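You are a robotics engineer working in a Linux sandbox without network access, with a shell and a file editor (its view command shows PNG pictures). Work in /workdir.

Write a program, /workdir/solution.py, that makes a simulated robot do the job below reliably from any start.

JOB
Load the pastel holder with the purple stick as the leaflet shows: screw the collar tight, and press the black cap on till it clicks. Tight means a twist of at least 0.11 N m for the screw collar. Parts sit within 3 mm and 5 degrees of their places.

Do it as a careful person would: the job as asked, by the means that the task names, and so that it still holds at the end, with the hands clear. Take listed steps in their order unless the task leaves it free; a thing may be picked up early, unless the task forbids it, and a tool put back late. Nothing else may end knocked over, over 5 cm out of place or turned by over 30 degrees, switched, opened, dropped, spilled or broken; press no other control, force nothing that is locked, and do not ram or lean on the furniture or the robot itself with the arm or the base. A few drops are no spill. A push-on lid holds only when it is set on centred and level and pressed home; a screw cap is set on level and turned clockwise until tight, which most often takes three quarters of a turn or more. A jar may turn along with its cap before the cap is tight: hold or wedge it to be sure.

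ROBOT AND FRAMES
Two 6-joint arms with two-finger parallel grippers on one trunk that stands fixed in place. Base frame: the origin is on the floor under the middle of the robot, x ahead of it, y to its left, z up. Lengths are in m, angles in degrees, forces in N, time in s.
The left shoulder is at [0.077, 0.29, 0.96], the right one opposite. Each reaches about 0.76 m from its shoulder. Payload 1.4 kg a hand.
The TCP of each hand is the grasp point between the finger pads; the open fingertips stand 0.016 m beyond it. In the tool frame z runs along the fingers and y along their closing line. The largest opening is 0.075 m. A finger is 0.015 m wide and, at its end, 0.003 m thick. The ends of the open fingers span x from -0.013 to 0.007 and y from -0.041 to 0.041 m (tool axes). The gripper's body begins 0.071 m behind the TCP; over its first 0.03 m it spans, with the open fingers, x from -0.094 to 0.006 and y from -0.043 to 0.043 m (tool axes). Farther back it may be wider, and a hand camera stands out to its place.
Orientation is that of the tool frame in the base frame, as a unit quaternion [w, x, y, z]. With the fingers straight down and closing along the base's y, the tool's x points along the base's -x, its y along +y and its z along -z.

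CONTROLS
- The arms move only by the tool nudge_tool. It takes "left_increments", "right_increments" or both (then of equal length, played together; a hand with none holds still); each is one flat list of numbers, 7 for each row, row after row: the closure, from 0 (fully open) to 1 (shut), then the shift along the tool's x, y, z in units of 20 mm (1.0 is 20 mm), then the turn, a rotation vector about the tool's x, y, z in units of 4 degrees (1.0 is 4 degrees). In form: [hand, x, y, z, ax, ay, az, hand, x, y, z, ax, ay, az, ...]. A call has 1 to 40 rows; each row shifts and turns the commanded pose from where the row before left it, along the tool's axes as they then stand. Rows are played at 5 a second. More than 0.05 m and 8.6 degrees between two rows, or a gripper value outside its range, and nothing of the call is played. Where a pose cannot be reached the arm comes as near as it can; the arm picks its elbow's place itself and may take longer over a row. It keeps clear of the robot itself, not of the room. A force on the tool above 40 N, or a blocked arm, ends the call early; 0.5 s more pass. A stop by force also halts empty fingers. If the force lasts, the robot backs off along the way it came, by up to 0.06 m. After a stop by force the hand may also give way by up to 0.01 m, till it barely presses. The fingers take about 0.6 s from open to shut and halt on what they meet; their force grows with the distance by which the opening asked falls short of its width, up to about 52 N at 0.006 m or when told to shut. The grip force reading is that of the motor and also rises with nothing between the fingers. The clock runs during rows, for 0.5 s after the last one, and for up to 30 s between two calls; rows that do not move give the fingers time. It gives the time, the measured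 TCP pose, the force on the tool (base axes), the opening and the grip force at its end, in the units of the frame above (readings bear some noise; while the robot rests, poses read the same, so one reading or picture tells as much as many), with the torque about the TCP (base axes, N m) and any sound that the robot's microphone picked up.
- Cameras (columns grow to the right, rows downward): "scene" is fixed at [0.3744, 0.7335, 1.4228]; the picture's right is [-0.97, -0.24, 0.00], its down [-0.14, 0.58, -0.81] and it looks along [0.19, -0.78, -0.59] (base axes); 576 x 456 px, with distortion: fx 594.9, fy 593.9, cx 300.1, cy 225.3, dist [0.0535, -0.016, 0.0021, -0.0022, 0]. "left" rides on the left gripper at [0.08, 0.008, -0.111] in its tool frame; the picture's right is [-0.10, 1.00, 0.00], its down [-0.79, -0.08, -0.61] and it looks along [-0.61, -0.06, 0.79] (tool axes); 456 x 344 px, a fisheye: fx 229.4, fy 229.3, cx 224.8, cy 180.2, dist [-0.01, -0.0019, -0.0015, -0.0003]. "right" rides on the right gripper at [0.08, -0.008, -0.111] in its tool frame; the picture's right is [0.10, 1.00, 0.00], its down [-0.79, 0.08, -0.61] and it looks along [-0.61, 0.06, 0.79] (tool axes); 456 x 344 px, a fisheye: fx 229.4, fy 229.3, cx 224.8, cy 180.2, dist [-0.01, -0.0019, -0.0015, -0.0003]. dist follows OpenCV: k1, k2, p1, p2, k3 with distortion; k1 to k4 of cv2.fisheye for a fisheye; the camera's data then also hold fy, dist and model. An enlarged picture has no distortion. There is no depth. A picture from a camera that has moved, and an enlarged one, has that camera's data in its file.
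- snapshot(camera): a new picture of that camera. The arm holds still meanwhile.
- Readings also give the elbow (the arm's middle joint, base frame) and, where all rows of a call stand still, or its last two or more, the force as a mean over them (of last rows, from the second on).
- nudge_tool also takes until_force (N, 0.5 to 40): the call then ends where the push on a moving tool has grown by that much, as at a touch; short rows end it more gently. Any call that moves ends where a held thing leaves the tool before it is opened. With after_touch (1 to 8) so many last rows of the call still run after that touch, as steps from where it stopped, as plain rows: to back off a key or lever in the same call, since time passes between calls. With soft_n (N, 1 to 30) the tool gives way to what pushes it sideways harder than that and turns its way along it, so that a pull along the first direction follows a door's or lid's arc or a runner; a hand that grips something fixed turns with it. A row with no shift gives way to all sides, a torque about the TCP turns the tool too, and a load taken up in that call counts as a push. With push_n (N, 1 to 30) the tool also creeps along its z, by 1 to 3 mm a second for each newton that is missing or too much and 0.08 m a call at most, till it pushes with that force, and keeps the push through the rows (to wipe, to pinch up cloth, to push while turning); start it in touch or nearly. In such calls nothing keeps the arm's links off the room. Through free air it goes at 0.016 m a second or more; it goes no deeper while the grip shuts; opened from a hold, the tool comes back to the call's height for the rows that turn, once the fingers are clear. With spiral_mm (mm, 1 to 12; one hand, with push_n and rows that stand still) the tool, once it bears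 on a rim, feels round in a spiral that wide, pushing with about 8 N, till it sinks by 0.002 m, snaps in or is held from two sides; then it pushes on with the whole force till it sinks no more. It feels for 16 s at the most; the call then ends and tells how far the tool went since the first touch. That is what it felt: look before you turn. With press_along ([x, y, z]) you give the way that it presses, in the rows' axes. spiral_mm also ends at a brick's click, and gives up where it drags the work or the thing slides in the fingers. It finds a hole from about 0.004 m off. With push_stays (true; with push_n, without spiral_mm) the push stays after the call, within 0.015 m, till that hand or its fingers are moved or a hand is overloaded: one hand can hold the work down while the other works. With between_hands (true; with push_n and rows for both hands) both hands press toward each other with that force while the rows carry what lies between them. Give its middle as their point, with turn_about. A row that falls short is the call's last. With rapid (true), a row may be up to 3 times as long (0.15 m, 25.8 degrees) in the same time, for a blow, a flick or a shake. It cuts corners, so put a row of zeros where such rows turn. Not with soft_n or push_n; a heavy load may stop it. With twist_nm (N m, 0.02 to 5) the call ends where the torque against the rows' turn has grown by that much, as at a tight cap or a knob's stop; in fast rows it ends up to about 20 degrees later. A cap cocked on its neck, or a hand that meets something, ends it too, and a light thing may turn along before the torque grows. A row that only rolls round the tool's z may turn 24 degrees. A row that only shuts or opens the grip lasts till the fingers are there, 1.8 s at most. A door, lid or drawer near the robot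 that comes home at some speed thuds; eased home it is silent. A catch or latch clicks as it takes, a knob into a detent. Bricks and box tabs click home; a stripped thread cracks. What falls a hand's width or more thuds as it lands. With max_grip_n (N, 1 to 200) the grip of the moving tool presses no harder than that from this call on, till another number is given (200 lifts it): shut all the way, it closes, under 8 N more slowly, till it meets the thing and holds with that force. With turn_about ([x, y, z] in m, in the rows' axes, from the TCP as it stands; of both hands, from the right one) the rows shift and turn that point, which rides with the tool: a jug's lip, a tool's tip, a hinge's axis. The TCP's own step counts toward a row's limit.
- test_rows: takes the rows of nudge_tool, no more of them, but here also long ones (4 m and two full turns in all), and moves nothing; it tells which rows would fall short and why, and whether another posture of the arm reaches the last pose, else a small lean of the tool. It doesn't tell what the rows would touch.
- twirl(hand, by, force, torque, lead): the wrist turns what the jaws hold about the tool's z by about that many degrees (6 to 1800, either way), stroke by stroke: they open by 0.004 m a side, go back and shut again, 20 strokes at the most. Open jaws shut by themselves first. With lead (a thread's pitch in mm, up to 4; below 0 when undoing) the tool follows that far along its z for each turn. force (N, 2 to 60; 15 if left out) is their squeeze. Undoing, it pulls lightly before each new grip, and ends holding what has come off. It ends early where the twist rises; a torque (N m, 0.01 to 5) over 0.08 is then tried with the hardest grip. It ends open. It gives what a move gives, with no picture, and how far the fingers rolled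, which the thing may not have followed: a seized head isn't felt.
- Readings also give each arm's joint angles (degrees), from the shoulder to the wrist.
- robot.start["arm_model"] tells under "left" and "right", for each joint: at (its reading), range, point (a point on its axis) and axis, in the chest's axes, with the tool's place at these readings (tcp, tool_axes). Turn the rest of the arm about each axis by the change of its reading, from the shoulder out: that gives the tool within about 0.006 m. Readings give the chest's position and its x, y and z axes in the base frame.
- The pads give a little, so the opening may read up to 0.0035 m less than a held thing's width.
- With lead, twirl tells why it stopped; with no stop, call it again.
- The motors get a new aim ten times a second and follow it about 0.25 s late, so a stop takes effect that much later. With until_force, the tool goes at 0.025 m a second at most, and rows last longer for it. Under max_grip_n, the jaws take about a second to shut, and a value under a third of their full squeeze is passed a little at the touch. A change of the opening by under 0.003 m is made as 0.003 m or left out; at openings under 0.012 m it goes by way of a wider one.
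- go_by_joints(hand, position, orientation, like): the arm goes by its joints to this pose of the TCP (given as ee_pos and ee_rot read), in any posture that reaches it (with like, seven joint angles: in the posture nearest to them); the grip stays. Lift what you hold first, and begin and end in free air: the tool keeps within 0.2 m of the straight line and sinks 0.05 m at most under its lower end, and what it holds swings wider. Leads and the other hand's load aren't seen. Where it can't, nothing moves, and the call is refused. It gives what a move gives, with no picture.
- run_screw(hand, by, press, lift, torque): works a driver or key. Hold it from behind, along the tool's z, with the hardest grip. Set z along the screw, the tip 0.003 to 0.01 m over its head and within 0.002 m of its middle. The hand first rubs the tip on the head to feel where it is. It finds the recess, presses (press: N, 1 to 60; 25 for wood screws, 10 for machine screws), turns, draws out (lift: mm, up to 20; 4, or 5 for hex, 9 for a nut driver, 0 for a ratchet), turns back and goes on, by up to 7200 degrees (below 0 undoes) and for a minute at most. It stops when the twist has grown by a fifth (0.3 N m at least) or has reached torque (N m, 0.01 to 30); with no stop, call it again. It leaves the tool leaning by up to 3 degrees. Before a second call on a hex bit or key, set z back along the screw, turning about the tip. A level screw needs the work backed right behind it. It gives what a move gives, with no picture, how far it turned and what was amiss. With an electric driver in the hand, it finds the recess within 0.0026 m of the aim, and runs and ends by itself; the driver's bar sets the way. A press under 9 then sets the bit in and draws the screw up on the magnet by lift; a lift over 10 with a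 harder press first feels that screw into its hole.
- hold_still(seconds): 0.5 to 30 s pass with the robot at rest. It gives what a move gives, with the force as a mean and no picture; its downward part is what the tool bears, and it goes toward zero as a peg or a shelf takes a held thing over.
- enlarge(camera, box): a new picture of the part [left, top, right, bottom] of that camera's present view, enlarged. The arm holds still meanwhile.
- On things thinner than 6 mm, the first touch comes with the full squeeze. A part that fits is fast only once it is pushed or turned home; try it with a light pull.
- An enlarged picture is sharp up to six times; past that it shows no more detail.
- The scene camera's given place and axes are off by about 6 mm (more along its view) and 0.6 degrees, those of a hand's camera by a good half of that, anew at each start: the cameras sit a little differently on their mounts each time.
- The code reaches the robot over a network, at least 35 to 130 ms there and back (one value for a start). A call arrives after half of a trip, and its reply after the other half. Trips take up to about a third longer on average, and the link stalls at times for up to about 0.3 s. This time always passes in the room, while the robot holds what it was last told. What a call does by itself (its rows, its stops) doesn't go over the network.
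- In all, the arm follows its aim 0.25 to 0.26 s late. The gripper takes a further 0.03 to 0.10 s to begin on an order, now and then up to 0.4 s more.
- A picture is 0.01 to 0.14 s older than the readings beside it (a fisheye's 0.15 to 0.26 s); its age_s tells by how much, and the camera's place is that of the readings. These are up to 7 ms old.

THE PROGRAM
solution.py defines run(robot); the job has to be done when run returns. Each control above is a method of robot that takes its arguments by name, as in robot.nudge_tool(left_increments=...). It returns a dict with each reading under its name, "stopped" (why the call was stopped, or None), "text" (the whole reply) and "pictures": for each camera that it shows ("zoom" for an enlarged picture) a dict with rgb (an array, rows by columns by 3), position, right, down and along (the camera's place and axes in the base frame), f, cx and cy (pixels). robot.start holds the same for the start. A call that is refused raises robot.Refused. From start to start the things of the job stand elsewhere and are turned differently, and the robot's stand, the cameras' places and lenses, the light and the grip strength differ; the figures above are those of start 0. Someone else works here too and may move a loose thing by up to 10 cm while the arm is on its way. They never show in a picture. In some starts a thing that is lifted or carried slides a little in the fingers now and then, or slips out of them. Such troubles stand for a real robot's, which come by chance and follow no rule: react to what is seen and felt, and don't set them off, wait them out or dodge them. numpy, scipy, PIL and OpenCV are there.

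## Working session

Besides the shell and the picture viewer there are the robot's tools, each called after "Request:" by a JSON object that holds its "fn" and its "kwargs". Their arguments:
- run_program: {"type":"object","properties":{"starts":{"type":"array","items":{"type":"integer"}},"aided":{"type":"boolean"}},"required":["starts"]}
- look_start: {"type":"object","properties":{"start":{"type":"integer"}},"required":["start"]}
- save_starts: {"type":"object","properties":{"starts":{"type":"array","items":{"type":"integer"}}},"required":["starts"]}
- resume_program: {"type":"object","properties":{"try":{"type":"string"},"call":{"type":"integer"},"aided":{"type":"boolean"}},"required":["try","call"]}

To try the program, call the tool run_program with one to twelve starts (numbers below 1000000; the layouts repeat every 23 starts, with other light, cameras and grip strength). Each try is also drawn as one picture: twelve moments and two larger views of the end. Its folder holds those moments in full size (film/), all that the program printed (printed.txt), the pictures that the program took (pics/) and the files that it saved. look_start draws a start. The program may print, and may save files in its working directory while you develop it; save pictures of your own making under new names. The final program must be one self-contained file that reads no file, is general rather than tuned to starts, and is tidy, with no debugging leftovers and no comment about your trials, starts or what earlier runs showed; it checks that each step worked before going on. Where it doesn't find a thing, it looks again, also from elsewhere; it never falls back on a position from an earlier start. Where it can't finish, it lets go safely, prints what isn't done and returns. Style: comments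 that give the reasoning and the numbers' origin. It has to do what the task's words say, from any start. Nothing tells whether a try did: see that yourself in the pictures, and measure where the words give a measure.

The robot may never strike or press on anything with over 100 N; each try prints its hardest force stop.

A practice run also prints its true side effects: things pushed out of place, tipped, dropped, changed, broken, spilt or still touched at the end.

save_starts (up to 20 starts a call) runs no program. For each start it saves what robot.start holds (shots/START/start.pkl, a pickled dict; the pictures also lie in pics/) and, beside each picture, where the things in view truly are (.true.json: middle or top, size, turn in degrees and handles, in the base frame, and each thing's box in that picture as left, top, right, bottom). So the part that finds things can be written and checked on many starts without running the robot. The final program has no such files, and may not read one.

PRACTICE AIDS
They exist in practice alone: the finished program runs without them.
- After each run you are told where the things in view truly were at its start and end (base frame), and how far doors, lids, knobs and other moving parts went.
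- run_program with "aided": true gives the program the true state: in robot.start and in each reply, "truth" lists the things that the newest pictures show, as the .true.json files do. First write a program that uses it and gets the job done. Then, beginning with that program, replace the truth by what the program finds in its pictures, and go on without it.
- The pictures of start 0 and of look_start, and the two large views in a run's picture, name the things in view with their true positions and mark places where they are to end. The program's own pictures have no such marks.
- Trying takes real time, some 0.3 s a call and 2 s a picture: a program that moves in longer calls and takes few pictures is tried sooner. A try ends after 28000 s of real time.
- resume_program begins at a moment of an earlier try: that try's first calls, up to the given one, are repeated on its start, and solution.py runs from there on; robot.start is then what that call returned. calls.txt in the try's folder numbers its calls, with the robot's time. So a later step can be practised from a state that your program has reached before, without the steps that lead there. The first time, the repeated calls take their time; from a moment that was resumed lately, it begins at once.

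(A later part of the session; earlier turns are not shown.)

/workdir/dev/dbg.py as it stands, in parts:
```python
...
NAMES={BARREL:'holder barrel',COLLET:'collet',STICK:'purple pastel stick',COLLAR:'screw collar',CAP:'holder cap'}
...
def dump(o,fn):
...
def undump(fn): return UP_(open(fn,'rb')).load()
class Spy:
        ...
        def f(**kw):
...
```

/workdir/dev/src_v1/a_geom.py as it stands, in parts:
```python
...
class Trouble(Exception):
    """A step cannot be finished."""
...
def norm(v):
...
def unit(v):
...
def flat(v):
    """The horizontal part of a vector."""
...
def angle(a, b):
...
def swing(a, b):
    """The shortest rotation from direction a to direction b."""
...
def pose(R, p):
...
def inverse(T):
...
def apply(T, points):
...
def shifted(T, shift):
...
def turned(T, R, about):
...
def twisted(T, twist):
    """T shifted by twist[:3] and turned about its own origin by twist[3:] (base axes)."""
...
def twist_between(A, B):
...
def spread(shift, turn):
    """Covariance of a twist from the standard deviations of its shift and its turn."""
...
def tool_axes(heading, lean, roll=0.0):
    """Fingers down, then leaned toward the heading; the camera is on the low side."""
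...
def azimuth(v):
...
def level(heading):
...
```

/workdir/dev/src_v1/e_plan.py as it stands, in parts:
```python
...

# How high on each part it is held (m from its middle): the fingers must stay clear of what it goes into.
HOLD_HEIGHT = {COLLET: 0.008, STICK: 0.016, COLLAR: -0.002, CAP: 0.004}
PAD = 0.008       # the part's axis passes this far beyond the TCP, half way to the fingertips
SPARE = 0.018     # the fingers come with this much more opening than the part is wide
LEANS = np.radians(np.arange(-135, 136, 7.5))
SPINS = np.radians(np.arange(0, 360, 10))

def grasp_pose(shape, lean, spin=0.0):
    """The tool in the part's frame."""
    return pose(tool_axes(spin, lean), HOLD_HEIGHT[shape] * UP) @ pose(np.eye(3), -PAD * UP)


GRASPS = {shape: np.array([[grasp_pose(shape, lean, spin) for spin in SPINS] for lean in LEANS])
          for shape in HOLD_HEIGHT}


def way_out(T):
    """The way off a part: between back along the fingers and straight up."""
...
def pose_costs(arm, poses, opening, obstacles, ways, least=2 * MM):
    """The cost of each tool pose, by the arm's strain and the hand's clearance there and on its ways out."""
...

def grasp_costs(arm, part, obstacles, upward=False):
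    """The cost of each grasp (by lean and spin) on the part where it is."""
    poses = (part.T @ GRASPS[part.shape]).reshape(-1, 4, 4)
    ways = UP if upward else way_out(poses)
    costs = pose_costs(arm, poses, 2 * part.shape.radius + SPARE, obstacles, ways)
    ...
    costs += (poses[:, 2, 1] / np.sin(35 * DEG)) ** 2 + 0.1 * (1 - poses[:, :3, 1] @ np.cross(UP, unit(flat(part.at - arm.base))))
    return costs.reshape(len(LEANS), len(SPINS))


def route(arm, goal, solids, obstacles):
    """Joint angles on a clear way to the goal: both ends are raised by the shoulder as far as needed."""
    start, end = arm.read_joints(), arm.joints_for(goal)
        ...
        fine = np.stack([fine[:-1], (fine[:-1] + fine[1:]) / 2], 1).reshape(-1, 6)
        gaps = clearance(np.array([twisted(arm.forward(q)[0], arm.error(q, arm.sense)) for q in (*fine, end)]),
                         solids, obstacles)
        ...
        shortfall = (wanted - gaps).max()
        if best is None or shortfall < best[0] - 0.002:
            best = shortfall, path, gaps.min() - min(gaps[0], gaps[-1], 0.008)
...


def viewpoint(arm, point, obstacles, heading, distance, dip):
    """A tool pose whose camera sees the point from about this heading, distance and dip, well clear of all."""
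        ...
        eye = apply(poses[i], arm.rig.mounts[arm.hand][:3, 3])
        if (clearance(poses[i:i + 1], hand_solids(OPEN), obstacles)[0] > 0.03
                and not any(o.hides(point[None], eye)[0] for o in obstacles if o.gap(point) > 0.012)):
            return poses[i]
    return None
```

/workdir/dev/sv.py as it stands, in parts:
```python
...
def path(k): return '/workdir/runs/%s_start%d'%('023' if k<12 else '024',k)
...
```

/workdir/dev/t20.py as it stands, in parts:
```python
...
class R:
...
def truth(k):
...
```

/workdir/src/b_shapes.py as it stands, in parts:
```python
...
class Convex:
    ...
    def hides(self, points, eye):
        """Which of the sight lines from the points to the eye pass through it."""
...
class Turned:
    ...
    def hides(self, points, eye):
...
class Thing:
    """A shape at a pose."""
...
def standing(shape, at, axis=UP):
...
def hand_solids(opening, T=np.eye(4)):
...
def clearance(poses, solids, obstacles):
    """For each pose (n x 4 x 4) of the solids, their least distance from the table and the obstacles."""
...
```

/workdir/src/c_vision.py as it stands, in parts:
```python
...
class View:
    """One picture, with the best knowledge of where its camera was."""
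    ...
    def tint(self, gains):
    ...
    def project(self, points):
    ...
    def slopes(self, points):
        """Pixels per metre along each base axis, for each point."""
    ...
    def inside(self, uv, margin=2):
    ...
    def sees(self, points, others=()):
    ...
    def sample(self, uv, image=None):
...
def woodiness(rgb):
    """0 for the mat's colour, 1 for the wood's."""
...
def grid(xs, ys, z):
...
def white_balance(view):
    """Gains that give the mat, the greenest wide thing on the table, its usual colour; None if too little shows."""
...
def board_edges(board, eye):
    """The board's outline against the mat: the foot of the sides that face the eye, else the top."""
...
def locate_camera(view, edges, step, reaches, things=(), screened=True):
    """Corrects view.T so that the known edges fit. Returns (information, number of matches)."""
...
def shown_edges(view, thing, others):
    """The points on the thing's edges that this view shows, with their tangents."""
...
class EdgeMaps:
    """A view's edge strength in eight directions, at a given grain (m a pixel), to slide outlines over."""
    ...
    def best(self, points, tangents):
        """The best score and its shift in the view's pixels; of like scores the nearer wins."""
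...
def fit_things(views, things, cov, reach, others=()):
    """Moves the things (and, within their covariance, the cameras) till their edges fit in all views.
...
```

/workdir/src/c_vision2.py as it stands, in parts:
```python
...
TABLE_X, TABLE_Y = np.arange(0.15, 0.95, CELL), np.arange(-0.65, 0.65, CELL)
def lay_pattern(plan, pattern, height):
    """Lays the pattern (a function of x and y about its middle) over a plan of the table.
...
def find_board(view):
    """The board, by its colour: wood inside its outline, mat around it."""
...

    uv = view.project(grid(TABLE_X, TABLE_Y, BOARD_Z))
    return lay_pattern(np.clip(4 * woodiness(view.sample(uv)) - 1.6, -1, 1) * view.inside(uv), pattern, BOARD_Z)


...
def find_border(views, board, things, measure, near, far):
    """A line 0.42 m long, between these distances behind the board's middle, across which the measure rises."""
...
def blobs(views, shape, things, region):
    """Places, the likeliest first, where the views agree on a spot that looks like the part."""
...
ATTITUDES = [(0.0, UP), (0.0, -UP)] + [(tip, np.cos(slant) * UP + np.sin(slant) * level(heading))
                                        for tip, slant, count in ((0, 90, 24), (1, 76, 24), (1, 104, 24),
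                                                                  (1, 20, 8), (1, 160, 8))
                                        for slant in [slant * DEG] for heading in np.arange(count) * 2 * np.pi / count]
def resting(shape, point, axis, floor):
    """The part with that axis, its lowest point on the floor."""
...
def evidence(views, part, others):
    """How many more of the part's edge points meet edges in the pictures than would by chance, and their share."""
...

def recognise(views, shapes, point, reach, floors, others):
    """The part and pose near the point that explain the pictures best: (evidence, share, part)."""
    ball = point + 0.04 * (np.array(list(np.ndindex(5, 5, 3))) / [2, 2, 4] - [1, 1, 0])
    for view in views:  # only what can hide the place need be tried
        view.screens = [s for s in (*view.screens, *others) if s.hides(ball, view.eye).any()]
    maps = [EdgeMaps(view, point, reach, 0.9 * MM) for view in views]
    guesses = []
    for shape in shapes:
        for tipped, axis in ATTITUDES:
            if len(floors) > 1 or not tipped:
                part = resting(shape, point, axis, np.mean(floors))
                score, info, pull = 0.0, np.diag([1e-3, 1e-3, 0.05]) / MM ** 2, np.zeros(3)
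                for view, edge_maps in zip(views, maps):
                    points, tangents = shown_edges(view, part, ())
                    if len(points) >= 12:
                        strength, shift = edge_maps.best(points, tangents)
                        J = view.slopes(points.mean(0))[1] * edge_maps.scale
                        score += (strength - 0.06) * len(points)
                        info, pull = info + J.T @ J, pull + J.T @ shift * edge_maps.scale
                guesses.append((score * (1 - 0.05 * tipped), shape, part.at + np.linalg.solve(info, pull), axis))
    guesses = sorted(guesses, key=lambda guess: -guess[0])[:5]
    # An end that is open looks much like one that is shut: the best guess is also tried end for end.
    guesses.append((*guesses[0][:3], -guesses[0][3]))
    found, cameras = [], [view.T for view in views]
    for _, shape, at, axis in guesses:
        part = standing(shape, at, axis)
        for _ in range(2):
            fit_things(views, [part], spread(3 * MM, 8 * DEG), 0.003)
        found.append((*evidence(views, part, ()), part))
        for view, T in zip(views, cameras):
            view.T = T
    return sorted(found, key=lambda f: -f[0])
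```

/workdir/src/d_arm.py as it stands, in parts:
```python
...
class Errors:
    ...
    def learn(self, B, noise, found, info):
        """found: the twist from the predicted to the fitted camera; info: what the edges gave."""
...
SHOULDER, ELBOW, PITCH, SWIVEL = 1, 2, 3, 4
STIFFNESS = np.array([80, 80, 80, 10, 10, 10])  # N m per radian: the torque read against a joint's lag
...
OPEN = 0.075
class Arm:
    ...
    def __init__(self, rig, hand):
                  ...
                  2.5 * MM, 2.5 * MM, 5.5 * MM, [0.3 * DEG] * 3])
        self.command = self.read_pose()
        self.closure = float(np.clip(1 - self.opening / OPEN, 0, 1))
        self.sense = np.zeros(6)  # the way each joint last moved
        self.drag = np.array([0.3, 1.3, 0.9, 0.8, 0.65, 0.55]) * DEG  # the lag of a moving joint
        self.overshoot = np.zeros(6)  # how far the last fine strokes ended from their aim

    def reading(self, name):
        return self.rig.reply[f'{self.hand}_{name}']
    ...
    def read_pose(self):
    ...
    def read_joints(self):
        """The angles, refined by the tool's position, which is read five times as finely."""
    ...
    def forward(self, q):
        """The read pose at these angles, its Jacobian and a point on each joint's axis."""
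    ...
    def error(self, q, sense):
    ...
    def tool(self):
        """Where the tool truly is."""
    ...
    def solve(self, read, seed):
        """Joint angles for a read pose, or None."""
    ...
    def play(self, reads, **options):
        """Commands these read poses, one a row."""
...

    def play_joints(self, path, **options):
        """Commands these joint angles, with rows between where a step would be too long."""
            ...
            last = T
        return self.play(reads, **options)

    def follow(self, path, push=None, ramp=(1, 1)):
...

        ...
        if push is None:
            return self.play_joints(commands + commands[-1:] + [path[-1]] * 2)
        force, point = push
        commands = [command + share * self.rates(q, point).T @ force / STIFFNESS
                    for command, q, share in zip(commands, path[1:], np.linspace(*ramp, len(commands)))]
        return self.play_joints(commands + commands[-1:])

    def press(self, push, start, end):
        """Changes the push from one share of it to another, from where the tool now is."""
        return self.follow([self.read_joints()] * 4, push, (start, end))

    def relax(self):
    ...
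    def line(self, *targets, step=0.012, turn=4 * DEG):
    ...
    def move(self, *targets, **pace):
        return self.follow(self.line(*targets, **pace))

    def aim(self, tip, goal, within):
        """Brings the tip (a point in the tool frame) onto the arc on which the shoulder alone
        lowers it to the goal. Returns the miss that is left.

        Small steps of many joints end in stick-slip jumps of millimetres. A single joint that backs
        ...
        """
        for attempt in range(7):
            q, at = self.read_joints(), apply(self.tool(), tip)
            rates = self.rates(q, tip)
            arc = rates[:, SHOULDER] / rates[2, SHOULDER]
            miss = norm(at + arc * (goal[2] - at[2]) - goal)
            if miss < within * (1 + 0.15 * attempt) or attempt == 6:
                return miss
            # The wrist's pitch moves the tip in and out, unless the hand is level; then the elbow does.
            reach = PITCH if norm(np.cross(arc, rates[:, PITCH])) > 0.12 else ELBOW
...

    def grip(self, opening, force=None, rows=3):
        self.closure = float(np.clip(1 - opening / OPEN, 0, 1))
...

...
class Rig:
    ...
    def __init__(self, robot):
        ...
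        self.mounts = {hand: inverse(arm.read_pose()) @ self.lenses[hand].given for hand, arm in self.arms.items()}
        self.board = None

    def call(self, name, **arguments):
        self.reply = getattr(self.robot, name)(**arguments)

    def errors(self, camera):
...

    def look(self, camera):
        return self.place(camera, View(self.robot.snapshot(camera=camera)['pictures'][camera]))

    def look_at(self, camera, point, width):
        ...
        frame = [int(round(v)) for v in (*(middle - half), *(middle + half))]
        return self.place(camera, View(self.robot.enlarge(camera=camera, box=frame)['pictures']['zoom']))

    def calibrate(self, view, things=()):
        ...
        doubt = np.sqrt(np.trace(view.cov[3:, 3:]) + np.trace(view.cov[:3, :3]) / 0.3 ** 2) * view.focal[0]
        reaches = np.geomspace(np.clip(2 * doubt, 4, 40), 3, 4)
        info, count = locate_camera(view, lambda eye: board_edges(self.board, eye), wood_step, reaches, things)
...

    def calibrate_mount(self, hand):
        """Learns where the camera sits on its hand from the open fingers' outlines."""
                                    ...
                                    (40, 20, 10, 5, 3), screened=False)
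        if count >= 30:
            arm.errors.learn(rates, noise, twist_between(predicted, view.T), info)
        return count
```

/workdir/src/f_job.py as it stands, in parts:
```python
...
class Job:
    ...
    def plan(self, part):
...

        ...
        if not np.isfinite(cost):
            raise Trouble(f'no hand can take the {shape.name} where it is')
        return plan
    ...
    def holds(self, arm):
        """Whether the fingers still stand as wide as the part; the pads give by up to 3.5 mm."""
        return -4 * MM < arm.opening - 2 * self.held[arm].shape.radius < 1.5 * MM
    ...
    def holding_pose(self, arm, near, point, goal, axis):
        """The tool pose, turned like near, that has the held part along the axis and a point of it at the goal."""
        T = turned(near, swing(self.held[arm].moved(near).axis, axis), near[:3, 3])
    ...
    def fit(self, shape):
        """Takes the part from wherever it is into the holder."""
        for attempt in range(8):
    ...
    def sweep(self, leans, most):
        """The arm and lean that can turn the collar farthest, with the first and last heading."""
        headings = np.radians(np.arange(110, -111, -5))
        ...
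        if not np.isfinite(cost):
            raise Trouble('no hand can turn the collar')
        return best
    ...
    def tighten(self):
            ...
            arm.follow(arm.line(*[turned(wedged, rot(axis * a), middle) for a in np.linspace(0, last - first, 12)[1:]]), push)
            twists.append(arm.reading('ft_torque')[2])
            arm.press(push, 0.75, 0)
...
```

```bash
cd /workdir; cp -r src /tmp/src_old; python - <<'E'
p='src/c_vision2.py'; s=open(p).read()
s=s[:s.index("def recognise(")]+'''def recognise(views, shapes, point, reach, floors, others):
    """The part and pose near the point that explain the pictures best: (evidence, share, part)."""
    ball = point + 0.04 * (np.array(list(np.ndindex(5, 5, 3))) / [2, 2, 4] - [1, 1, 0])
    for view in views:  # only what can hide the place need be tried
        view.screens = [s for s in (*view.screens, *others) if s.hides(ball, view.eye).any()]
    maps = [EdgeMaps(view, point, reach, 0.9 * MM) for view in views]
    guesses = []
    for shape in shapes:
        for tipped, axis in ATTITUDES:
            if len(floors) > 1 or not tipped:
                part = resting(shape, point, axis, np.mean(floors))
                score, info, pull = 0.0, np.diag([1e-3, 1e-3, 0.05]) / MM ** 2, np.zeros(3)
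                for view, edge_maps in zip(views, maps):
                    points, tangents = shown_edges(view, part, ())
                    if len(points) >= 12:
                        strength, shift = edge_maps.best(points, tangents)
                        J = view.slopes(points.mean(0))[1] * edge_maps.scale
                        score += (strength - 0.06) * len(points)
                        info, pull = info + J.T @ J, pull + J.T @ shift * edge_maps.scale
                guesses.append((score * (1 - 0.05 * tipped), shape, part.at + np.linalg.solve(info, pull), axis))
    guesses = sorted(guesses, key=lambda guess: -guess[0])[:5]
    # An end that is open looks much like one that is shut: the best guess is also tried end for end.
    guesses.append((*guesses[0][:3], -guesses[0][3]))
    found, cameras = [], [view.T for view in views]
    for _, shape, at, axis in guesses:
        part = standing(shape, at, axis)
        for _ in range(2):
            fit_things(views, [part], spread(3 * MM, 8 * DEG), 0.003)
        found.append((*evidence(views, part, ()), part, [view.T for view in views]))
        for view, T in zip(views, cameras):
            view.T = T
    *best, cameras = max(found, key=lambda f: f[0])
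    for view, T in zip(views, cameras):
        view.T = T
    return best


def slit_vote(view, collet):
    """The collet's slits are dark lines in its upper half only; its gleams run along both halves."""
    turns = azimuth(apply(inverse(collet.T), view.eye)) + np.radians(np.arange(-66, 67, 3))
    valleys = []
    for half in (1, -1):
        points = apply(collet.T, [[COLLET.radius * level(a) + half * h * MM * UP for h in range(5, 12)] for a in turns])
        light = np.log(view.sample(view.project(points)).mean(-1) + 15)
        seen = view.sees(points.reshape(-1, 3)).reshape(light.shape).all(1)
        depth = np.median(np.minimum(light[:-8], light[8:]) - light[4:-4], 1)
        valleys.append(np.where(seen[:-8] & seen[8:], np.maximum(depth, 0), np.nan))
    difference = np.nan_to_num(valleys[0] - valleys[1])
    return (difference.max() + difference.min()) / 0.3  # a slit is about 0.6 deep, all else under 0.1


def bore_vote(view, cap):
    """Seen from within 60 degrees of its axis, the cap's bore has under 0.04 of its wall's
    brightness, its top over 0.2.
    """
    end = np.sign((view.eye - cap.at) @ cap.axis)
    ring = np.array([level(a) for a in np.radians(range(0, 360, 10))])
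    face = apply(cap.T, np.vstack([r * CAP.radius * ring for r in (0.2, 0.4, 0.6)]) + end * CAP.half * UP)
    wall = apply(cap.T, np.vstack([CAP.radius * ring + h * CAP.half * UP for h in (-0.6, -0.2, 0.2, 0.6)]))
    face, wall = face[view.sees(face)], wall[view.sees(wall, [cap])]
    if end * unit(view.eye - cap.end(end)) @ cap.axis < 0.5 or len(face) < 70 or len(wall) < 15:
        return 0.0
    face, wall = (view.sample(view.project(points)[None]).mean(-1) for points in (face, wall))
    return end * np.log((np.quantile(face, 0.1) + 0.5) / (0.09 * np.median(wall))) / 0.6


def upright_vote(views, part):
    """Over 1 if the pictures show that the part has its ends as supposed, under -1 if the other way round."""
    vote = {COLLET: slit_vote, CAP: bore_vote}.get(part.shape)
    return sum(vote(view, part) for view in views) if vote else np.inf


def settle(views, part, reach):
    """Fits the part once more. If it stands or lies flat, the mat or the board gives its height."""
    upright, lying = abs(part.axis[2]) > np.cos(6 * DEG), abs(part.axis[2]) < np.sin(4 * DEG)
    axis = np.sign(part.axis[2]) * UP if upright else unit(flat(part.axis))
    rest = min((resting(part.shape, part.at, axis, floor) for floor in (TABLE_Z, BOARD_Z)),
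               key=lambda rest: norm(rest.at - part.at))
    cov = spread([4 * MM, 4 * MM, 1 * MM], 2 * DEG)
    if (upright or lying) and norm(rest.at - part.at) < 4.5 * MM:
        part.T, cov = rest.T, spread([4 * MM, 4 * MM, 0.1 * MM], [0.1 * DEG, 0.1 * DEG, 3 * DEG])
    return fit_things(views, [part], cov, reach)[0]
'''
open(p,'w').write(s)

p='src/d_arm.py'; s=open(p).read()
s=s.replace('''                self.command = self.read_pose()
                break
        return self.rig.reply
''','''                self.command = self.read_pose()
                raise Trouble(f"the {self.hand} arm was stopped: {self.rig.reply['stopped']}")
''')
s=s.replace('''        return self.play(reads, **options)
''','''        self.play(reads)
''').replace("def play_joints(self, path, **options):","def play_joints(self, path):")
s=s.replace('''            return self.play_joints(commands + commands[-1:] + [path[-1]] * 2)
        force, point = push
        commands = [command + share * self.rates(q, point).T @ force / STIFFNESS
                    for command, q, share in zip(commands, path[1:], np.linspace(*ramp, len(commands)))]
        return self.play_joints(commands + commands[-1:])
''','''            self.play_joints(commands + commands[-1:] + [path[-1]] * 2)
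        else:
            force, point = push
            commands = [command + share * self.rates(q, point).T @ force / STIFFNESS
                        for command, q, share in zip(commands, path[1:], np.linspace(*ramp, len(commands)))]
            self.play_joints(commands + commands[-1:])
''')
s=s.replace("        return self.follow([self.read_joints()] * 4","        self.follow([self.read_joints()] * 4").replace("        return self.follow(self.line(*targets, **pace))","        self.follow(self.line(*targets, **pace))")
s=s.replace('''    def aim(self, tip, goal, within):
        """Brings the tip (a point in the tool frame) onto the arc on which the shoulder alone
        lowers it to the goal. Returns the miss that is left.
''','''    def miss(self, tip, goal):
        """How far from the goal the shoulder alone would lower the tip (a point in the tool frame)."""
        at, arc = apply(self.tool(), tip), self.rates(self.read_joints(), tip)[:, SHOULDER]
        return norm(at + arc / arc[2] * (goal[2] - at[2]) - goal)

    def aim(self, tip, goal, within):
        """Brings the tip onto the arc on which the shoulder alone lowers it to the goal.
''')
s=s.replace('''        for attempt in range(7):
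            q, at = self.read_joints(), apply(self.tool(), tip)
            rates = self.rates(q, tip)
            arc = rates[:, SHOULDER] / rates[2, SHOULDER]
            miss = norm(at + arc * (goal[2] - at[2]) - goal)
            if miss < within * (1 + 0.15 * attempt) or attempt == 6:
                return miss
''','''        for attempt in range(6):
            if self.miss(tip, goal) < within * (1 + 0.15 * attempt):
                return
            q, at = self.read_joints(), apply(self.tool(), tip)
            rates = self.rates(q, tip)
            arc = rates[:, SHOULDER] / rates[2, SHOULDER]
''')
s=s.replace('''    def grip(self, opening''','''    def rise(self, height):
        """Lifts the hand by the shoulder alone."""
        q = self.read_joints()
        up = np.eye(6)[SHOULDER] / self.rates(q, np.zeros(3))[2, SHOULDER]
        self.follow([q + up * h for h in np.linspace(0, height, 3 + int(height / 0.008))[1:]])

    def grip(self, opening''')
s=s.replace('''        self.board = None

    def call(self, name, **arguments):
        self.reply = getattr(self.robot, name)(**arguments)
''','''        self.balances = {camera: [] for camera in self.lenses}
        self.board = None
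        self.sounds = []

    def call(self, name, **arguments):
        try:
            self.reply = getattr(self.robot, name)(**arguments)
        except self.robot.Refused as reason:
            raise Trouble(f'a move was refused: {reason}')
        if self.reply.get('heard'):
            self.sounds.append(str(self.reply['heard']))
''')
s=s.replace('''    def look(self, camera):
        return self.place(camera, View(self.robot.snapshot(camera=camera)['pictures'][camera]))
''','''    def balanced(self, view):
        if self.balances[view.camera]:
            view.tint(np.median(self.balances[view.camera], 0))
        return view

    def look(self, camera):
        """A whole picture. Each camera's first three pictures of the mat give its colour cast."""
        view = self.place(camera, View(self.robot.snapshot(camera=camera)['pictures'][camera]))
        if len(self.balances[camera]) < 3 and (gains := white_balance(view)) is not None:
            self.balances[camera].append(gains)
        return self.balanced(view)
''')
s=s.replace("        return self.place(camera, View(self.robot.enlarge(camera=camera, box=frame)['pictures']['zoom']))","        return self.balanced(self.place(camera, View(self.robot.enlarge(camera=camera, box=frame)['pictures']['zoom'])))")
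s=s.replace("np.clip(2 * doubt, 4, 40)","np.clip(3 * doubt, 10, 45)")
s=s.replace('''    def calibrate_mount(self, hand):''','''    def board_shift(self, things):
        """How the board has moved on the table, by the scene camera; None if its outline is not near its place."""
        view = self.look('scene')
        shown = view.sees(board_edges(self.board, view.eye)[0], things).sum()
        if shown < 50:
            return np.eye(4)
        # The camera is moved as the board could have, the other way round.
        rates = np.array([[1, 0, 0, 0, 0, 0], [0, 1, 0, 0, 0, 0], [*np.cross(UP, view.eye - self.board[:3, 3]), *UP]]).T
        view.cov = rates @ np.diag([8 * MM, 8 * MM, 2 * DEG]) ** 2 @ rates.T + view.noise
        before = view.T.copy()
        _, count = locate_camera(view, lambda eye: board_edges(self.board, eye), wood_step, (12, 6, 3), things)
        if count < 0.35 * shown:
            return None
        moved = before @ inverse(view.T) @ self.board
        return pose(rot(azimuth(moved[:3, 0]) * UP), flat(moved[:3, 3]) + BOARD_Z * UP) @ inverse(self.board)

    def calibrate_mount(self, hand):''')
open(p,'w').write(s)
E
cat > dev/t39.py <<'E'
from t20 import *
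for k in range(23):
    g=Rig(R(k)); tr=truth(k); c=np.array(tr['loading board']['centre']); s='%2d'%k
    for cam in ('scene','left','right'):
        v=g.lens(cam); w=white_balance(v)
        if w is None: s+=' | none'; continue
        v.tint(w); sc,T=find_board(v); s+=' | %.2f %s %.0f'%(sc,(T[:2,3]-c[:2])*1e3,azimuth(T[:3,0])/DEG)
    print(s)
E
cd dev; python t39.py; python t26.py | cut -c1-150
```

```text
 0 | 0.84 [7. 6.] 0 | 0.59 [-314.  246.] 0 | 0.51 [-344.   78.] 3
 1 | 0.83 [-14. -12.] 1 | 0.70 [  4. -12.] 2 | 0.67 [-11.  -3.] -1
 2 | 0.86 [-10.  -6.] 1 | 0.70 [-28.   0.] 0 | 0.56 [23. -6.] -3
 3 | 0.72 [  2. -16.] -1 | 0.68 [-19.   2.] 3 | 0.56 [5. 2.] 0
 4 | 0.81 [-10.   8.] 0 | 0.67 [-22.   8.] 3 | 0.71 [-22.   2.] 0
 5 | 0.57 [-1.  7.] 0 | 0.60 [-16.  25.] -3 | 0.67 [-16.  16.] 3
 6 | 0.76 [ 18. -13.] -1 | 0.53 [ 18. 740.] -3 | 0.61 [-6.  8.] 0
 7 | 0.74 [ 3. -4.] 1 | 0.54 [ -3. 749.] 0 | 0.51 [-291.  188.] -2
 8 | 0.83 [3. 4.] -1 | 0.64 [-18.  25.] 6 | 0.55 [-300.  190.] -2
 9 | 0.76 [ 5. 14.] 0 | 0.68 [-16.  -7.] 1 | 0.76 [-25.  -1.] 4
10 | 0.80 [2. 2.] 0 | 0.65 [-4. 14.] 2 | 0.57 [-1.  5.] 1
11 | 0.86 [1. 8.] 0 | 0.66 [-5. -1.] 1 | 0.82 [-8. -4.] 2
12 | 0.78 [-4. 11.] 1 | 0.57 [  5. -22.] -2 | 0.63 [-22. -16.] 2
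13 | 0.66 [8. 6.] -1 | 0.74 [-7. 24.] 4 | 0.71 [-10. -18.] 0
14 | 0.74 [ 4. -1.] 1 | 0.74 [-26.  20.] -3 | 0.80 [-17.  -4.] 3
15 | 0.54 [-10.  18.] 0 | 0.56 [-13.  15.] -3 | 0.55 [-13. -27.] -3
16 | 0.89 [ 1. 15.] -1 | 0.69 [-23.   9.] -1 | 0.64 [-47. -18.] 4
17 | 0.77 [11. -8.] 0 | 0.66 [-4. -2.] 2 | 0.77 [-37.   7.] 5
18 | 0.78 [ 3. 12.] 1 | 0.52 [-312.  354.] 4 | 0.75 [-15.  -6.] 0
19 | 0.73 [ 8. -3.] -1 | 0.52 [-316.  366.] 1 | 0.48 [-298.  168.] 0
20 | 0.82 [6. 7.] 0 | 0.58 [-21.  49.] 3 | 0.67 [-57.  37.] 4
21 | 0.81 [6. 4.] 0 | 0.56 [-6. -8.] 1 | 0.50 [-270.  151.] 0
22 | 0.64 [  5. -13.] 0 | 0.72 [-13.  17.] 1 | 0.67 [14.  8.] -4
 0 E 0.59 -193 1 L 0.58 | S(1)56 x12 | C(10)64 x32 | A(14)55 C(20)40 e(7)31 x[3,34]17 x[-12,32]16 1.5 2.2s
 1 E 0.76 -187 0 L 0.64 | S(4)49 x18 | C(7)58 x35 | A(3)59 C(13)40 e(6)35 x[7,-32]18 x[13,-34]18 1.3 2.2s
 2 E 0.74 -188 0 L 0.60 | S(0)67 | C(4)59 x34 | A(7)55 e(7)40 C(13)37 x[7,-34]20 x[6,34]20 1.4 2.3s
 3 E 0.70 -188 0 L 0.60 | S(1)66 x14 | C(4)63 x34 | A(14)53 e(7)43 C(16)38 x[6,-34]23 x[-16,32]17 1.3 2.0s
 4 E 0.74 -188 0 L 0.54 | S(3)64 | C(6)57 x33 | C(16)40 A(10)39 x[11,-7]39 e(6)37 x[16,30]18 1.2 1.8s
 5 E 0.77 -187 0 L 0.64 | S(1)58 x27 | C(1)68 x32 | A(14)55 C(13)40 e(2)36 x[7,-33]23 S(13)17 1.2 1.9s
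 6 E 0.63 -192 -1 L 0.65 | S(2)67 x 8 | C(4)66 x36 | A(9)51 C(16)40 e(4)39 x[-18,-17]25 x[-18,33]23 1.2 1.9s
 7 E 0.76 -189 0 L 0.64 | S(1)60 x27 | C(12)48 x32 | A(11)58 C(12)46 e(5)31 x[6,-34]17 x[-12,-32]16 1.2 1.9s
 8 E 0.66 -186 0 L 0.68 | S(0)62 x18 | C(4)61 x55 | A(2)60 C(9)42 e(4)40 x[7,-33]25 x[-15,32]25 1.3 2.0s
 9 E 0.72 -189 0 L 0.64 | S(1)62 | C(14)62 x48 | A(6)63 e(9)56 C(17)46 x[-17,-32]31 x[7,-33]23 1.4 2.0s
10 E 0.75 -188 0 L 0.60 | S(1)66 | C(13)60 x34 | A(6)50 e(14)36 C(12)30 x[7,34]13 x[-16,32]13 1.4 2.0s
11 E 0.75 -187 0 L 0.61 | S(0)59 x10 | C(5)64 x35 | A(20)56 C(16)38 e(6)37 x[7,-34]22 S(15)19 1.4 2.3s
12 E 0.70 -187 0 L 0.58 | S(1)65 x 8 | C(1)68 x55 | A(9)61 C(12)37 x[-17,-32]34 x[7,-33]32 e(6)30 1.2 2.1s
13 E 0.73 -190 0 L 0.67 | S(1)57 x30 | C(5)60 x35 | A(23)45 C(8)39 e(8)34 x[7,-33]28 S(12)16 1.2 2.1s
14 E 0.74 -188 0 L 0.63 | S(1)57 | C(8)56 x32 | A(14)57 C(15)46 e(9)41 x[6,-33]22 x[-12,-32]15 1.2 1.9s
15 E 0.74 -188 0 L 0.56 | S(1)64 x 9 | C(14)58 x32 | A(8)63 C(4)61 e(17)30 x[7,-33]23 x[15,27]20 1.2 1.9s
16 E 0.75 -187 0 L 0.55 | S(2)53 x12 | C(16)58 x33 | A(14)58 C(14)36 e(21)29 x[7,-33]22 x[-12,-32]18 1.2 2.0s
17 E 0.76 -187 0 L 0.69 | S(1)51 x11 | C(3)65 x55 | A(12)57 e(7)40 C(17)39 x[-16,32]30 x[7,-33]24 1.2 1.7s
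18 E 0.67 -189 0 L 0.64 | S(2)64 | C(10)64 x45 | A(13)54 C(18)38 e(9)37 x[6,-33]25 x[-18,22]24 1.2 2.0s
19 E 0.73 -187 0 L 0.67 | S(0)56 x13 | C(17)66 x46 | A(5)66 C(9)60 e(10)39 x[-16,31]21 S(13)19 1.3 2.1s
20 E 0.63 -187 -1 L 0.59 | S(4)61 x 8 | C(11)64 x54 | A(9)49 e(6)44 C(16)37 x[-18,-32]34 x[-16,32]22 1.3 1.9s
21 E 0.66 -186 0 L 0.69 | S(2)69 x 9 | C(13)56 x50 | A(15)56 e(9)39 C(15)34 x[7,-33]25 x[-17,-15]18 1.3 1.8s
22 E 0.70 -189 0 L 0.64 | S(4)55 x10 | C(11)62 x39 | A(1)57 e(7)39 C(14)29 x[6,-33]20 x[-15,32]17 1.4 2.1s
```

```bash
cd /workdir; python - <<'E'
p='src/c_vision2.py'; s=open(p).read()
s=s.replace('''    uv = view.project(grid(TABLE_X, TABLE_Y, BOARD_Z))
    return lay_pattern(np.clip(4 * woodiness(view.sample(uv)) - 1.6, -1, 1) * view.inside(uv), pattern, BOARD_Z)
''','''    cells = grid(TABLE_X, TABLE_Y, BOARD_Z)
    uv = view.project(cells)
    seen = view.sees(cells.reshape(-1, 3)).reshape(cells.shape[:2]) & (cells[..., 0] > 0.28)  # the floor is wood too
    return lay_pattern(np.clip(4 * woodiness(view.sample(uv)) - 1.6, -1, 1) * seen, pattern, BOARD_Z)
''')
open(p,'w').write(s)

p='src/e_plan.py'; s=open(p).read()
s=s.replace('''# How high on each part it is held (m from its middle): the fingers must stay clear of what it goes into.
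HOLD_HEIGHT = {COLLET: 0.008, STICK: 0.016, COLLAR: -0.002, CAP: 0.004}
''','''# How high on each part it may be held (m from its middle). The first height keeps the fingers clear
# of what the part goes into; the others serve to fetch it out of a tight place.
HOLD_HEIGHTS = {COLLET: (0.008, -0.006), STICK: (0.016, -0.016), COLLAR: (-0.002, -0.010), CAP: (0.004, 0.012, -0.012)}
''')
s=s.replace('''def grasp_pose(shape, lean, spin=0.0):
    """The tool in the part's frame."""
    return pose(tool_axes(spin, lean), HOLD_HEIGHT[shape] * UP) @ pose(np.eye(3), -PAD * UP)


GRASPS = {shape: np.array([[grasp_pose(shape, lean, spin) for spin in SPINS] for lean in LEANS])
          for shape in HOLD_HEIGHT}
''','''def grasp_pose(height, lean, spin):
    """The tool in the part's frame."""
    return pose(tool_axes(spin, lean), height * UP) @ pose(np.eye(3), -PAD * UP)


# A row of grasps is one way to hold the part; along it the hand goes round the part's axis.
GRASPS = {shape: np.array([[grasp_pose(height, lean, spin) for spin in SPINS] for height in heights for lean in LEANS])
          for shape, heights in HOLD_HEIGHTS.items()}
''')
s=s.replace('''def grasp_costs(arm, part, obstacles, upward=False):
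    """The cost of each grasp (by lean and spin) on the part where it is."""
    poses = (part.T @ GRASPS[part.shape]).reshape(-1, 4, 4)
''','''def grasp_costs(arm, part, obstacles, rows, upward=False):
    """The cost of each grasp on the part where it is; only these rows are tried."""
    poses = (part.T @ GRASPS[part.shape][rows]).reshape(-1, 4, 4)
''')
s=s.replace('''    return costs.reshape(len(LEANS), len(SPINS))
''','''    table = np.full(GRASPS[part.shape].shape[:2], np.inf)
    table[rows] = costs.reshape(-1, len(SPINS))
    return table
''')
s=s.replace('''def route(arm, goal, solids, obstacles):
    """Joint angles on a clear way to the goal: both ends are raised by the shoulder as far as needed."""''','''def route(arm, goal, solids, obstacles, unknown):
    """Joint angles on a clear way to the goal: both ends are raised by the shoulder as far as needed.

    unknown is the space in which things may stand unseen; the way keeps out of it where it can.
    """''')
old=s[s.index("        gaps = clearance(np.array([twisted("):s.index("        if best is None or shortfall")]
s=s.replace(old,'''        poses = np.array([twisted(arm.forward(q)[0], arm.error(q, arm.sense)) for q in (*fine, end)])
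        shortfall, count = 0.0, np.arange(len(poses))
        for group, margin in (([unknown], 0.005), (obstacles, 0.025)):
            # The arm strays by up to 2 cm under way; near its ends the way may be as tight as they are.
            gaps = clearance(poses, solids, group)
            wanted = np.minimum(margin, np.minimum(gaps[0] + 0.002 * count, gaps[-1] + 0.002 * count[::-1]))
            shortfall += max((wanted - gaps).max(), 0)
''')
open(p,'w').write(s)
E
rm src/f_job.py
cat > src/f_room.py <<'E'
# ---------------------------------------------------------------- the table and what is on it

PARTS = (COLLET, STICK, COLLAR, CAP)  # in the leaflet's order
# The height of each part's middle over the barrel's: the cup is 16 mm deep, the collet's floor 3 mm
# thick, the collar's shoulder comes down on the collet and the cap on the collar's shoulder.
SEATS = {BARREL: 0.0, COLLET: 0.0505, STICK: 0.067, COLLAR: 0.060, CAP: 0.0865}
# The collar rests three turns of 1.5 mm higher before it is screwed down, the cap 1 mm before it clicks.
RESTS = {**SEATS, COLLAR: SEATS[COLLAR] + 0.0045, CAP: SEATS[CAP] + 0.001}
# Each hand's views of its half of the table: a point (from the board's middle), heading, distance and dip.
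SURVEY = [((-0.04, 0.12), 0, 0.30, 62), ((0.03, 0.03), -40, 0.30, 45), ((0.04, 0.14), 15, 0.26, 38)]
LITTER = box((-200, 130), (-400, 400), (-8, 55))  # where loose parts may be, as high as the stick
EXACT = spread(0.01 * MM, 0.001 * DEG)


class Room:
    """What is known of the things on the table, and the ways to find it out."""

    def __init__(self, robot):
        self.rig = Rig(robot)
        self.arms = self.rig.arms
        self.leaflet = self.edge = None  # the poses of the leaflet's foot and of the table's near edge
        self.loose = {}                  # the parts that lie about, where they were last seen
        self.doubtful = set()            # those of them whose ends could not be told apart
        self.seated = {BARREL: 0.0}      # the parts in the holder, with their heights
        self.held = {}                   # for an arm, its part in the tool frame

    def other(self, arm):
        return self.arms['left' if arm.hand == 'right' else 'right']

    def on_axis(self, shape, height):
        return standing(shape, apply(self.rig.board, SOCKET + (BARREL.half + height) * UP))

    def stack(self):
        return {shape: self.on_axis(shape, height) for shape, height in self.seated.items()}

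    def fixtures(self):
        board = self.rig.board
        return ([Thing(shape, board) for shape in (BOARD, BLOCK, RACK)] + [Thing(LEAFLET, self.leaflet)]
                + [standing(STICK, p) for p in apply(board, RACK_STICKS)])

    def around(self, but=None):
        """All that stands around the holder; the board comes first."""
        return self.fixtures() + [part for shape, part in self.loose.items() if shape is not but]

    def things(self, but=None):
        return self.around(but) + list(self.stack().values())

    def floors(self, point, margin):
        """The heights, of the board's and the mat's, that are found within the margin of the point."""
        out = (np.abs(apply(inverse(self.rig.board), point)[:2]) - BOARD_HALF).max()
        return [z for z, there in ((BOARD_Z, out < margin), (TABLE_Z, out >= -margin)) if there]

    # ------------------------------------------------------------ getting about

    def travel(self, arm, goal):
        load = hand_solids(max(arm.opening, OPEN * (1 - arm.closure))) + ([self.held[arm]] if arm in self.held else [])
        arm.follow(route(arm, goal, load, self.things() + self.other(arm).solids(), Thing(LITTER, self.rig.board)))

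    def park(self, arm):
        """Draws the hand back, out of the other's way and out of the scene camera's sight of the board."""
        goal = pose(tool_axes(-0.4 * arm.side, 10 * DEG), arm.base + [0.21, -0.09 * arm.side, 0.09])
        if norm(arm.tool()[:3, 3] - goal[:3, 3]) > 0.03:
            self.travel(arm, goal)

    def peer(self, arm, point, heading, distance, dip):
        """Sends the empty hand to where its camera sees the point; False if there is no such place."""
        obstacles = self.things() + self.other(arm).solids()
        spot = viewpoint(arm, point, obstacles, Thing(LITTER, self.rig.board), heading, distance, dip)
        if spot is not None:
            arm.closure = 0.0
            self.travel(arm, spot)
        return spot is not None

    def orient(self, camera):
        """A picture in which the board's outline corrects what is known of the camera's and its arm's errors."""
        view = self.rig.look(camera)
        self.rig.calibrate(view, self.things()[1:] + [part.moved(a.tool()) for a, part in self.held.items()])
        return view

    # ------------------------------------------------------------ finding

    def locate_board(self):
        """Finds the board roughly. From then on all places are reckoned from it."""
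        for camera in ('scene', 'scene', 'left', 'right'):
            score, board = find_board(self.rig.look(camera))
            if score > 0.45:
                self.rig.board = board
                self.leaflet = shifted(board, BOARD_HALF[0] * board[:3, 0])  # till it is seen, as near as it can be
                return
            for arm in self.arms.values():  # a hand may be in the way
                arm.rise(0.03)
        raise Trouble('the loading board is not to be seen')

    def track_board(self):
        """The board is loose, and takes along what is on it."""
        shift = self.rig.board_shift(self.things()[1:])
        if shift is None:
            score, board = find_board(self.rig.look('scene'))
            far = norm(board[:3, 3] - self.rig.board[:3, 3]) > 0.01
            shift = board @ inverse(self.rig.board) if score > 0.45 and far else np.eye(4)
        corners = Thing(BOARD, self.rig.board).skin
        if np.abs(apply(shift, corners) - corners).max() > 2 * MM:
            self.loose = {shape: part.moved(shift) if BOARD_Z in self.floors(part.at, 0) else part
                          for shape, part in self.loose.items()}
            self.rig.board = shift @ self.rig.board

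    def survey(self):
        """Pictures of the table from six places and from the scene camera."""
        views = []
        for arm in self.arms.values():
            self.park(self.other(arm))
            for (x, y), heading, distance, dip in SURVEY:
                point = apply(self.rig.board, [x, y * arm.side, 0])
                if self.peer(arm, point, heading * arm.side * DEG, distance, dip * DEG):
                    if not arm.mounted:
                        self.rig.calibrate_mount(arm.hand)
                    views.append(self.orient(arm.hand))
        self.park(arm)
        views.append(self.orient('scene'))
        if self.edge is None:
            things = [t for t in self.things()[1:] if t.shape is not LEAFLET]
            score, foot = find_border(views, self.rig.board, things, paper, 0.09, 0.3)
            self.leaflet = foot if score > 0.3 else self.leaflet
            self.edge = find_border(views, self.rig.board, things, mat, -0.3, -0.115)[1]
        return views

    def on_table(self, points, width):
        """Which points lie between the table's edge and the leaflet, within that width beside the board's middle."""
        beyond = apply(inverse(self.leaflet), points)
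        return ((np.abs(apply(inverse(self.rig.board), points)[..., 1]) < width)
                & (apply(inverse(self.edge), points)[..., 0] > 0.005)
                & ((beyond[..., 0] < -0.004) | ((np.abs(beyond[..., 1]) > 0.24) & (beyond[..., 0] < 0.1))))

    def search(self, width):
        """Surveys the table and inspects each spot that looks like a part whose place is not known."""
        views = self.survey()
        fixed = self.fixtures()[1:] + list(self.stack().values())
        for kind in ((STICK,), (CAP,), (COLLAR, COLLET)):
            spots = [spot for _, spot in blobs(views, kind[0], fixed, lambda points: self.on_table(points, width))[:8]]
            for shape in kind:
                if shape in self.loose and not any(norm(flat(spot - self.loose[shape].at)) < 0.03 for spot in spots):
                    del self.loose[shape]
            for spot in spots:
                missing = [shape for shape in kind if shape not in self.loose and shape not in self.seated]
                if missing and not any(part.gap(spot) < 0.012 for part in self.loose.values()):
                    self.inspect(missing, spot)

    def glance(self, arm, point, heading, dip):
        """An enlarged picture of the point from about that heading, in a list; empty if the arm cannot get there."""
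        self.park(self.other(arm))
        if not self.peer(arm, point, heading, 0.21, dip):
            return []
        self.orient(arm.hand)
        return [self.rig.look_at(arm.hand, point, 0.11)]

    def inspect(self, shapes, point):
        """Looks closely at the spot from two sides, and notes which of these parts is there, and how."""
        arm = min(self.arms.values(), key=lambda a: norm(point - a.base))
        views = [view for turn in (35, -35)
                 for view in self.glance(arm, point, azimuth(point - arm.base) + turn * arm.side * DEG, 50 * DEG)]
        if not views:
            return
        strength, share, part = recognise(views, shapes, point, 0.028, self.floors(point, 0.035), self.things())
        if strength < 25 or share < 0.48:
            return
        vote = upright_vote(views, part)
        for arm in (arm, self.other(arm)):
            if abs(vote) < 1:  # the cap's ends are told along its axis, the collet's across it
                away = flat(part.axis) if part.shape is CAP else np.cross(UP, part.axis)
                more = self.glance(arm, part.at, azimuth(away * np.sign(away @ (part.at - arm.base))), 40 * DEG)
                for view in more:
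                    view.screens += self.things()
                    vote += upright_vote([view], self.refit(view, part))
        part = standing(part.shape, part.at, part.axis * (-1 if vote < -0.5 else 1))
        settle(views, part, 0.003)
        self.loose[part.shape] = part
        self.doubtful = self.doubtful - {part.shape} | ({part.shape} if abs(vote) < 0.5 else set())

    @staticmethod
    def refit(view, part):
        """The part as this view has it."""
        seen = Thing(part.shape, part.T)
        view.cov = EXACT
        settle([view], seen, 0.01)
        return seen

    def find(self, shape):
        """Where the part lies; the search goes wider each time."""
        for width in (0.36, 0.45, 0.55):
            if shape not in self.loose:
                self.search(width)
        if shape not in self.loose:
            raise Trouble(f'the {shape.name} is nowhere to be seen')
        return self.loose[shape]

    def confirm(self, arm, part):
        """The part as the hand over it sees it; None if it is no longer there."""
        view = self.rig.look_at(arm.hand, part.at, 0.075)
        view.screens += self.things(part.shape)
        if len(shown_edges(view, part, ())[0]) < 50:
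            return part
        seen = self.refit(view, part)
        return seen if evidence([view], seen, ())[1] > 0.45 else None

    # ------------------------------------------------------------ measuring at the holder

    def watch(self, arm, point, heading):
        """Sends the other hand to look at the point across this heading."""
        helper = self.other(arm)
        if not self.peer(helper, point, heading - helper.side * 90 * DEG, 0.22, 25 * DEG):
            raise Trouble('no second view of the holder can be had')
        self.orient(helper.hand)

    def measure(self, arm, stack, part, cov):
        """Fits the holder and one more part to both hands' pictures, placed as this arm has them.

        Returns the share of the part's edges that were met.
        """
        low, high = stack[BARREL].end(1) - 0.025 * UP, part.end(1)
        views = [self.rig.look_at(a.hand, (low + high) / 2, high[2] - low[2] + 0.025) for a in (arm, self.other(arm))]
        views[0].cov = EXACT
        views[1].cov = views[1].cov + spread(2 * MM, 0.3 * DEG)
        # The parts stray together with the barrel's foot, and each a little within its play.
        foot = stack[BARREL].end(-1)
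        ride = np.vstack([np.block([[np.eye(3), np.cross(np.eye(3), t.at - foot).T], [np.zeros((3, 3)), np.eye(3)]])
                          for t in stack.values()])
        play = [spread(0.3 * MM, (1.5 if shape is STICK else 0.5) * DEG) for shape in stack]
        stack_cov = ride @ spread(3 * MM, 1.0 * DEG) @ ride.T + block_diag(*play)
        return fit_things(views, [part, *stack.values()], block_diag(cov, stack_cov), 0.01)[0]

    def gauge(self, arm, stack):
        """Measures the held part, and the holder's parts under it."""
        tool = arm.tool()
        part = self.held[arm].moved(tool)
        R = block_diag(tool[:3, :3], tool[:3, :3])
        in_hand = R @ spread([2 * MM, 0.7 * MM, 2 * MM], [1 * DEG, 4 * DEG, 1 * DEG]) @ R.T
        self.measure(arm, stack, part, in_hand)
        self.held[arm] = part.moved(inverse(tool))

    def seat_of(self, shape):
        """The part as it sits on the holder and its height over the barrel; (None, None) if it is not there."""
        stack = {s: thing for s, thing in self.stack().items() if s is not shape}
        part = self.on_axis(shape, self.seated.get(shape, RESTS[shape]))
        arms = sorted(self.arms.values(), key=lambda a: norm(a.tool()[:3, 3] - part.at))
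        for arm in arms:
            lens = self.rig.lens(arm.hand)
            if norm(lens.eye - part.at) > 0.28 or not lens.sees(np.array([part.end(-1), part.end(1)])).all():
                self.peer(arm, part.at, -arm.side * 45 * DEG, 0.22, 25 * DEG)
                self.orient(arm.hand)
        share = self.measure(arms[0], stack, part, spread(3 * MM, 3 * DEG))
        height = (part.at - stack[BARREL].at) @ stack[BARREL].axis
        return (part, height) if share > 0.4 and height > SEATS[shape] - 3 * MM else (None, None)
E
cat > src/g_job.py <<'E'
# ---------------------------------------------------------------- the job

# Where each part's close fit begins: its height on the part, and the part whose top it meets there.
FITS = {COLLET: (-0.014, BARREL), STICK: (-0.0275, COLLET), COLLAR: (0.0045, STICK), CAP: (-0.018, COLLAR)}
GRIP_FORCE = {COLLET: 20, STICK: 12, COLLAR: 25, CAP: 20}
PITCH_OF_THREAD = 1.5 * MM
TURNING_OPENING = 0.060
TIGHT = 0.20  # N m as read: the 0.11 that is asked, and 0.09 for the wrist's own friction
FINGERTIPS = np.array([0.007, 0.0, 0.016])  # the lowest point of the leaning hand, in the tool frame


class Job(Room):

    # ------------------------------------------------------------ planning

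    def plan(self, part, may_insert=True):
        """(cost, arm, grasp on the part, grasp where it goes, None or the part where it is laid down).

        A part goes straight into the holder if one grasp serves at both ends. Else it is first laid
        down on a free spot, turned so that the next grasp will.
        """
        shape, arms = part.shape, list(self.arms.values())
        obstacles = self.things(shape)
        rows = np.arange(len(GRASPS[shape]))
        first = rows[:len(LEANS)]
        seat = self.on_axis(shape, SEATS[shape] + 0.006)
        puts = np.array([grasp_costs(arm, seat, self.around(shape), first, upward=True) for arm in arms])
        puts[:, first] += 0.1 * np.abs(LEANS - 35 * DEG)[:, None]
        takes = np.array([grasp_costs(arm, part, obstacles, rows) for arm in arms])

        def best(takes, goals):
            total = takes.min(2) + goals.min(2)
            a, k = np.unravel_index(total.argmin(), total.shape)
            return total[a, k], arms[a], GRASPS[shape][k, takes[a, k].argmin()], GRASPS[shape][k, goals[a, k].argmin()]

        plans = [(*best(takes, puts + (0 if may_insert else np.inf)), None)]
        if plans[0][0] > 1.5:
            useful = np.isfinite(takes.min(2)) | np.isfinite(puts.min(2))
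            for rest in self.resting_places(shape, obstacles):
                lays = np.array([grasp_costs(arm, rest, obstacles, rows[use]) for arm, use in zip(arms, useful)])
                cost, *plan = best(takes, lays)
                plans.append((cost + 1.0 + 2 * min(best(lays, puts)[0], 3), *plan, rest))
        return min(plans, key=lambda plan: plan[0])

    def resting_places(self, shape, obstacles):
        """The part upright and lying in each direction, on the free spot that is easiest for each arm."""
        spots = apply(self.rig.board, [(x, y, 0) for x in (-0.08, -0.06, -0.03, 0.0) for y in np.arange(-0.18, 0.19, 0.02)])
        room = np.min([o.gap(spots + 0.01 * UP) for o in obstacles[1:]], 0)
        for arm in self.arms.values():
            reach = np.linalg.norm((spots - arm.base)[:, :2], axis=1)
            spot = spots[np.argmin(np.abs(reach - 0.36) + 8 * np.maximum(0.06 - room, 0))]
            for axis in (UP, *(level(heading) for heading in np.radians(np.arange(0, 360, 45)))):
                yield resting(shape, spot, axis, BOARD_Z)

    # ------------------------------------------------------------ taking and laying down

    def take(self, arm, part, grasp):
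        shape = part.shape
        T = part.T @ grasp
        self.park(self.other(arm))
        arm.closure = 1 - (2 * shape.radius + SPARE) / OPEN
        self.travel(arm, shifted(T, 0.045 * way_out(T)))
        self.orient(arm.hand)
        for distance in (0.03, 0.008):  # a second look, for it may be moved while the hand is on its way
            found = self.confirm(arm, part)
            if found is None or norm(found.at - part.at) > 0.012 or angle(found.axis, part.axis) > 12 * DEG:
                del self.loose[shape]
                raise Trouble(f'the {shape.name} is no longer where it was')
            T = shifted(turned(T, swing(part.axis, found.axis), part.at), found.at - part.at)
            part = self.loose[shape] = found
            arm.move(shifted(T, distance * way_out(T)), step=0.008)
        arm.aim(PAD * UP, apply(T, PAD * UP), 1.0 * MM)
        arm.sink(PAD * UP, apply(T, PAD * UP)[2])
        del self.loose[shape]
        arm.grip(0, GRIP_FORCE[shape], rows=6)
        held = part.moved(inverse(arm.tool()))
        # The pads have centred it and set it square to the closing line.
        self.held[arm] = standing(shape, held.at * [1, 0, 1], held.axis * [1, 0, 1])
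        self.check_hold(arm)
        arm.move(shifted(arm.tool(), 0.04 * UP))

    def holds(self, arm):
        """Whether the fingers still stand as wide as the part; the pads give by up to 3.5 mm."""
        return arm in self.held and -4 * MM < arm.opening - 2 * self.held[arm].shape.radius < 1.5 * MM

    def check_hold(self, arm):
        if not self.holds(arm):
            raise Trouble(f'the {self.held[arm].shape.name} is not in the fingers')

    def let_go(self, arm):
        self.held.pop(arm, None)
        width = arm.opening
        if arm.closure == 1 and width > 5 * MM:
            arm.grip(width + 0.008, rows=2)
            arm.grip(width + SPARE, rows=1)
        T = arm.tool()
        arm.move(shifted(T, 0.05 * way_out(T)), step=0.008)

    def holding_pose(self, arm, near, point, goal, axis):
        """The tool pose, turned like near, that has the held part along the axis and a point of it at the goal."""
        T = turned(near, swing(self.held[arm].moved(near).axis, axis), near[:3, 3])
        return shifted(T, goal - apply(T, point))

    def lay(self, arm, rest, grasp):
        middle = self.held[arm].at
        T = self.holding_pose(arm, rest.T @ grasp, middle, rest.at, rest.axis)
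        self.travel(arm, shifted(T, 0.04 * UP))
        self.orient(arm.hand)
        self.check_hold(arm)
        arm.move(shifted(T, 0.008 * UP))
        arm.sink(middle, rest.at[2] - 0.5 * MM)
        self.let_go(arm)

    def lay_aside(self, arm):
        """Lays the held part down in whichever way is easiest."""
        held = self.held[arm]
        shape, obstacles = held.shape, self.things()
        # The row of grasps that is most like the present hold has the same axis and middle in the tool frame.
        in_hand = np.linalg.inv(GRASPS[shape][:, 0])
        row = np.argmin(np.linalg.norm(in_hand[:, :3, 2] - held.axis, axis=1)
                        + 10 * np.linalg.norm(in_hand[:, :3, 3] - held.at, axis=1))
        costs = [(grasp_costs(arm, rest, obstacles, [row])[row], rest) for rest in self.resting_places(shape, obstacles)]
        spins, rest = min(costs, key=lambda option: option[0].min())
        self.lay(arm, rest, GRASPS[shape][row, spins.argmin()])

    def recover(self):
        """After a mishap: lays down what is still held and takes both hands away."""
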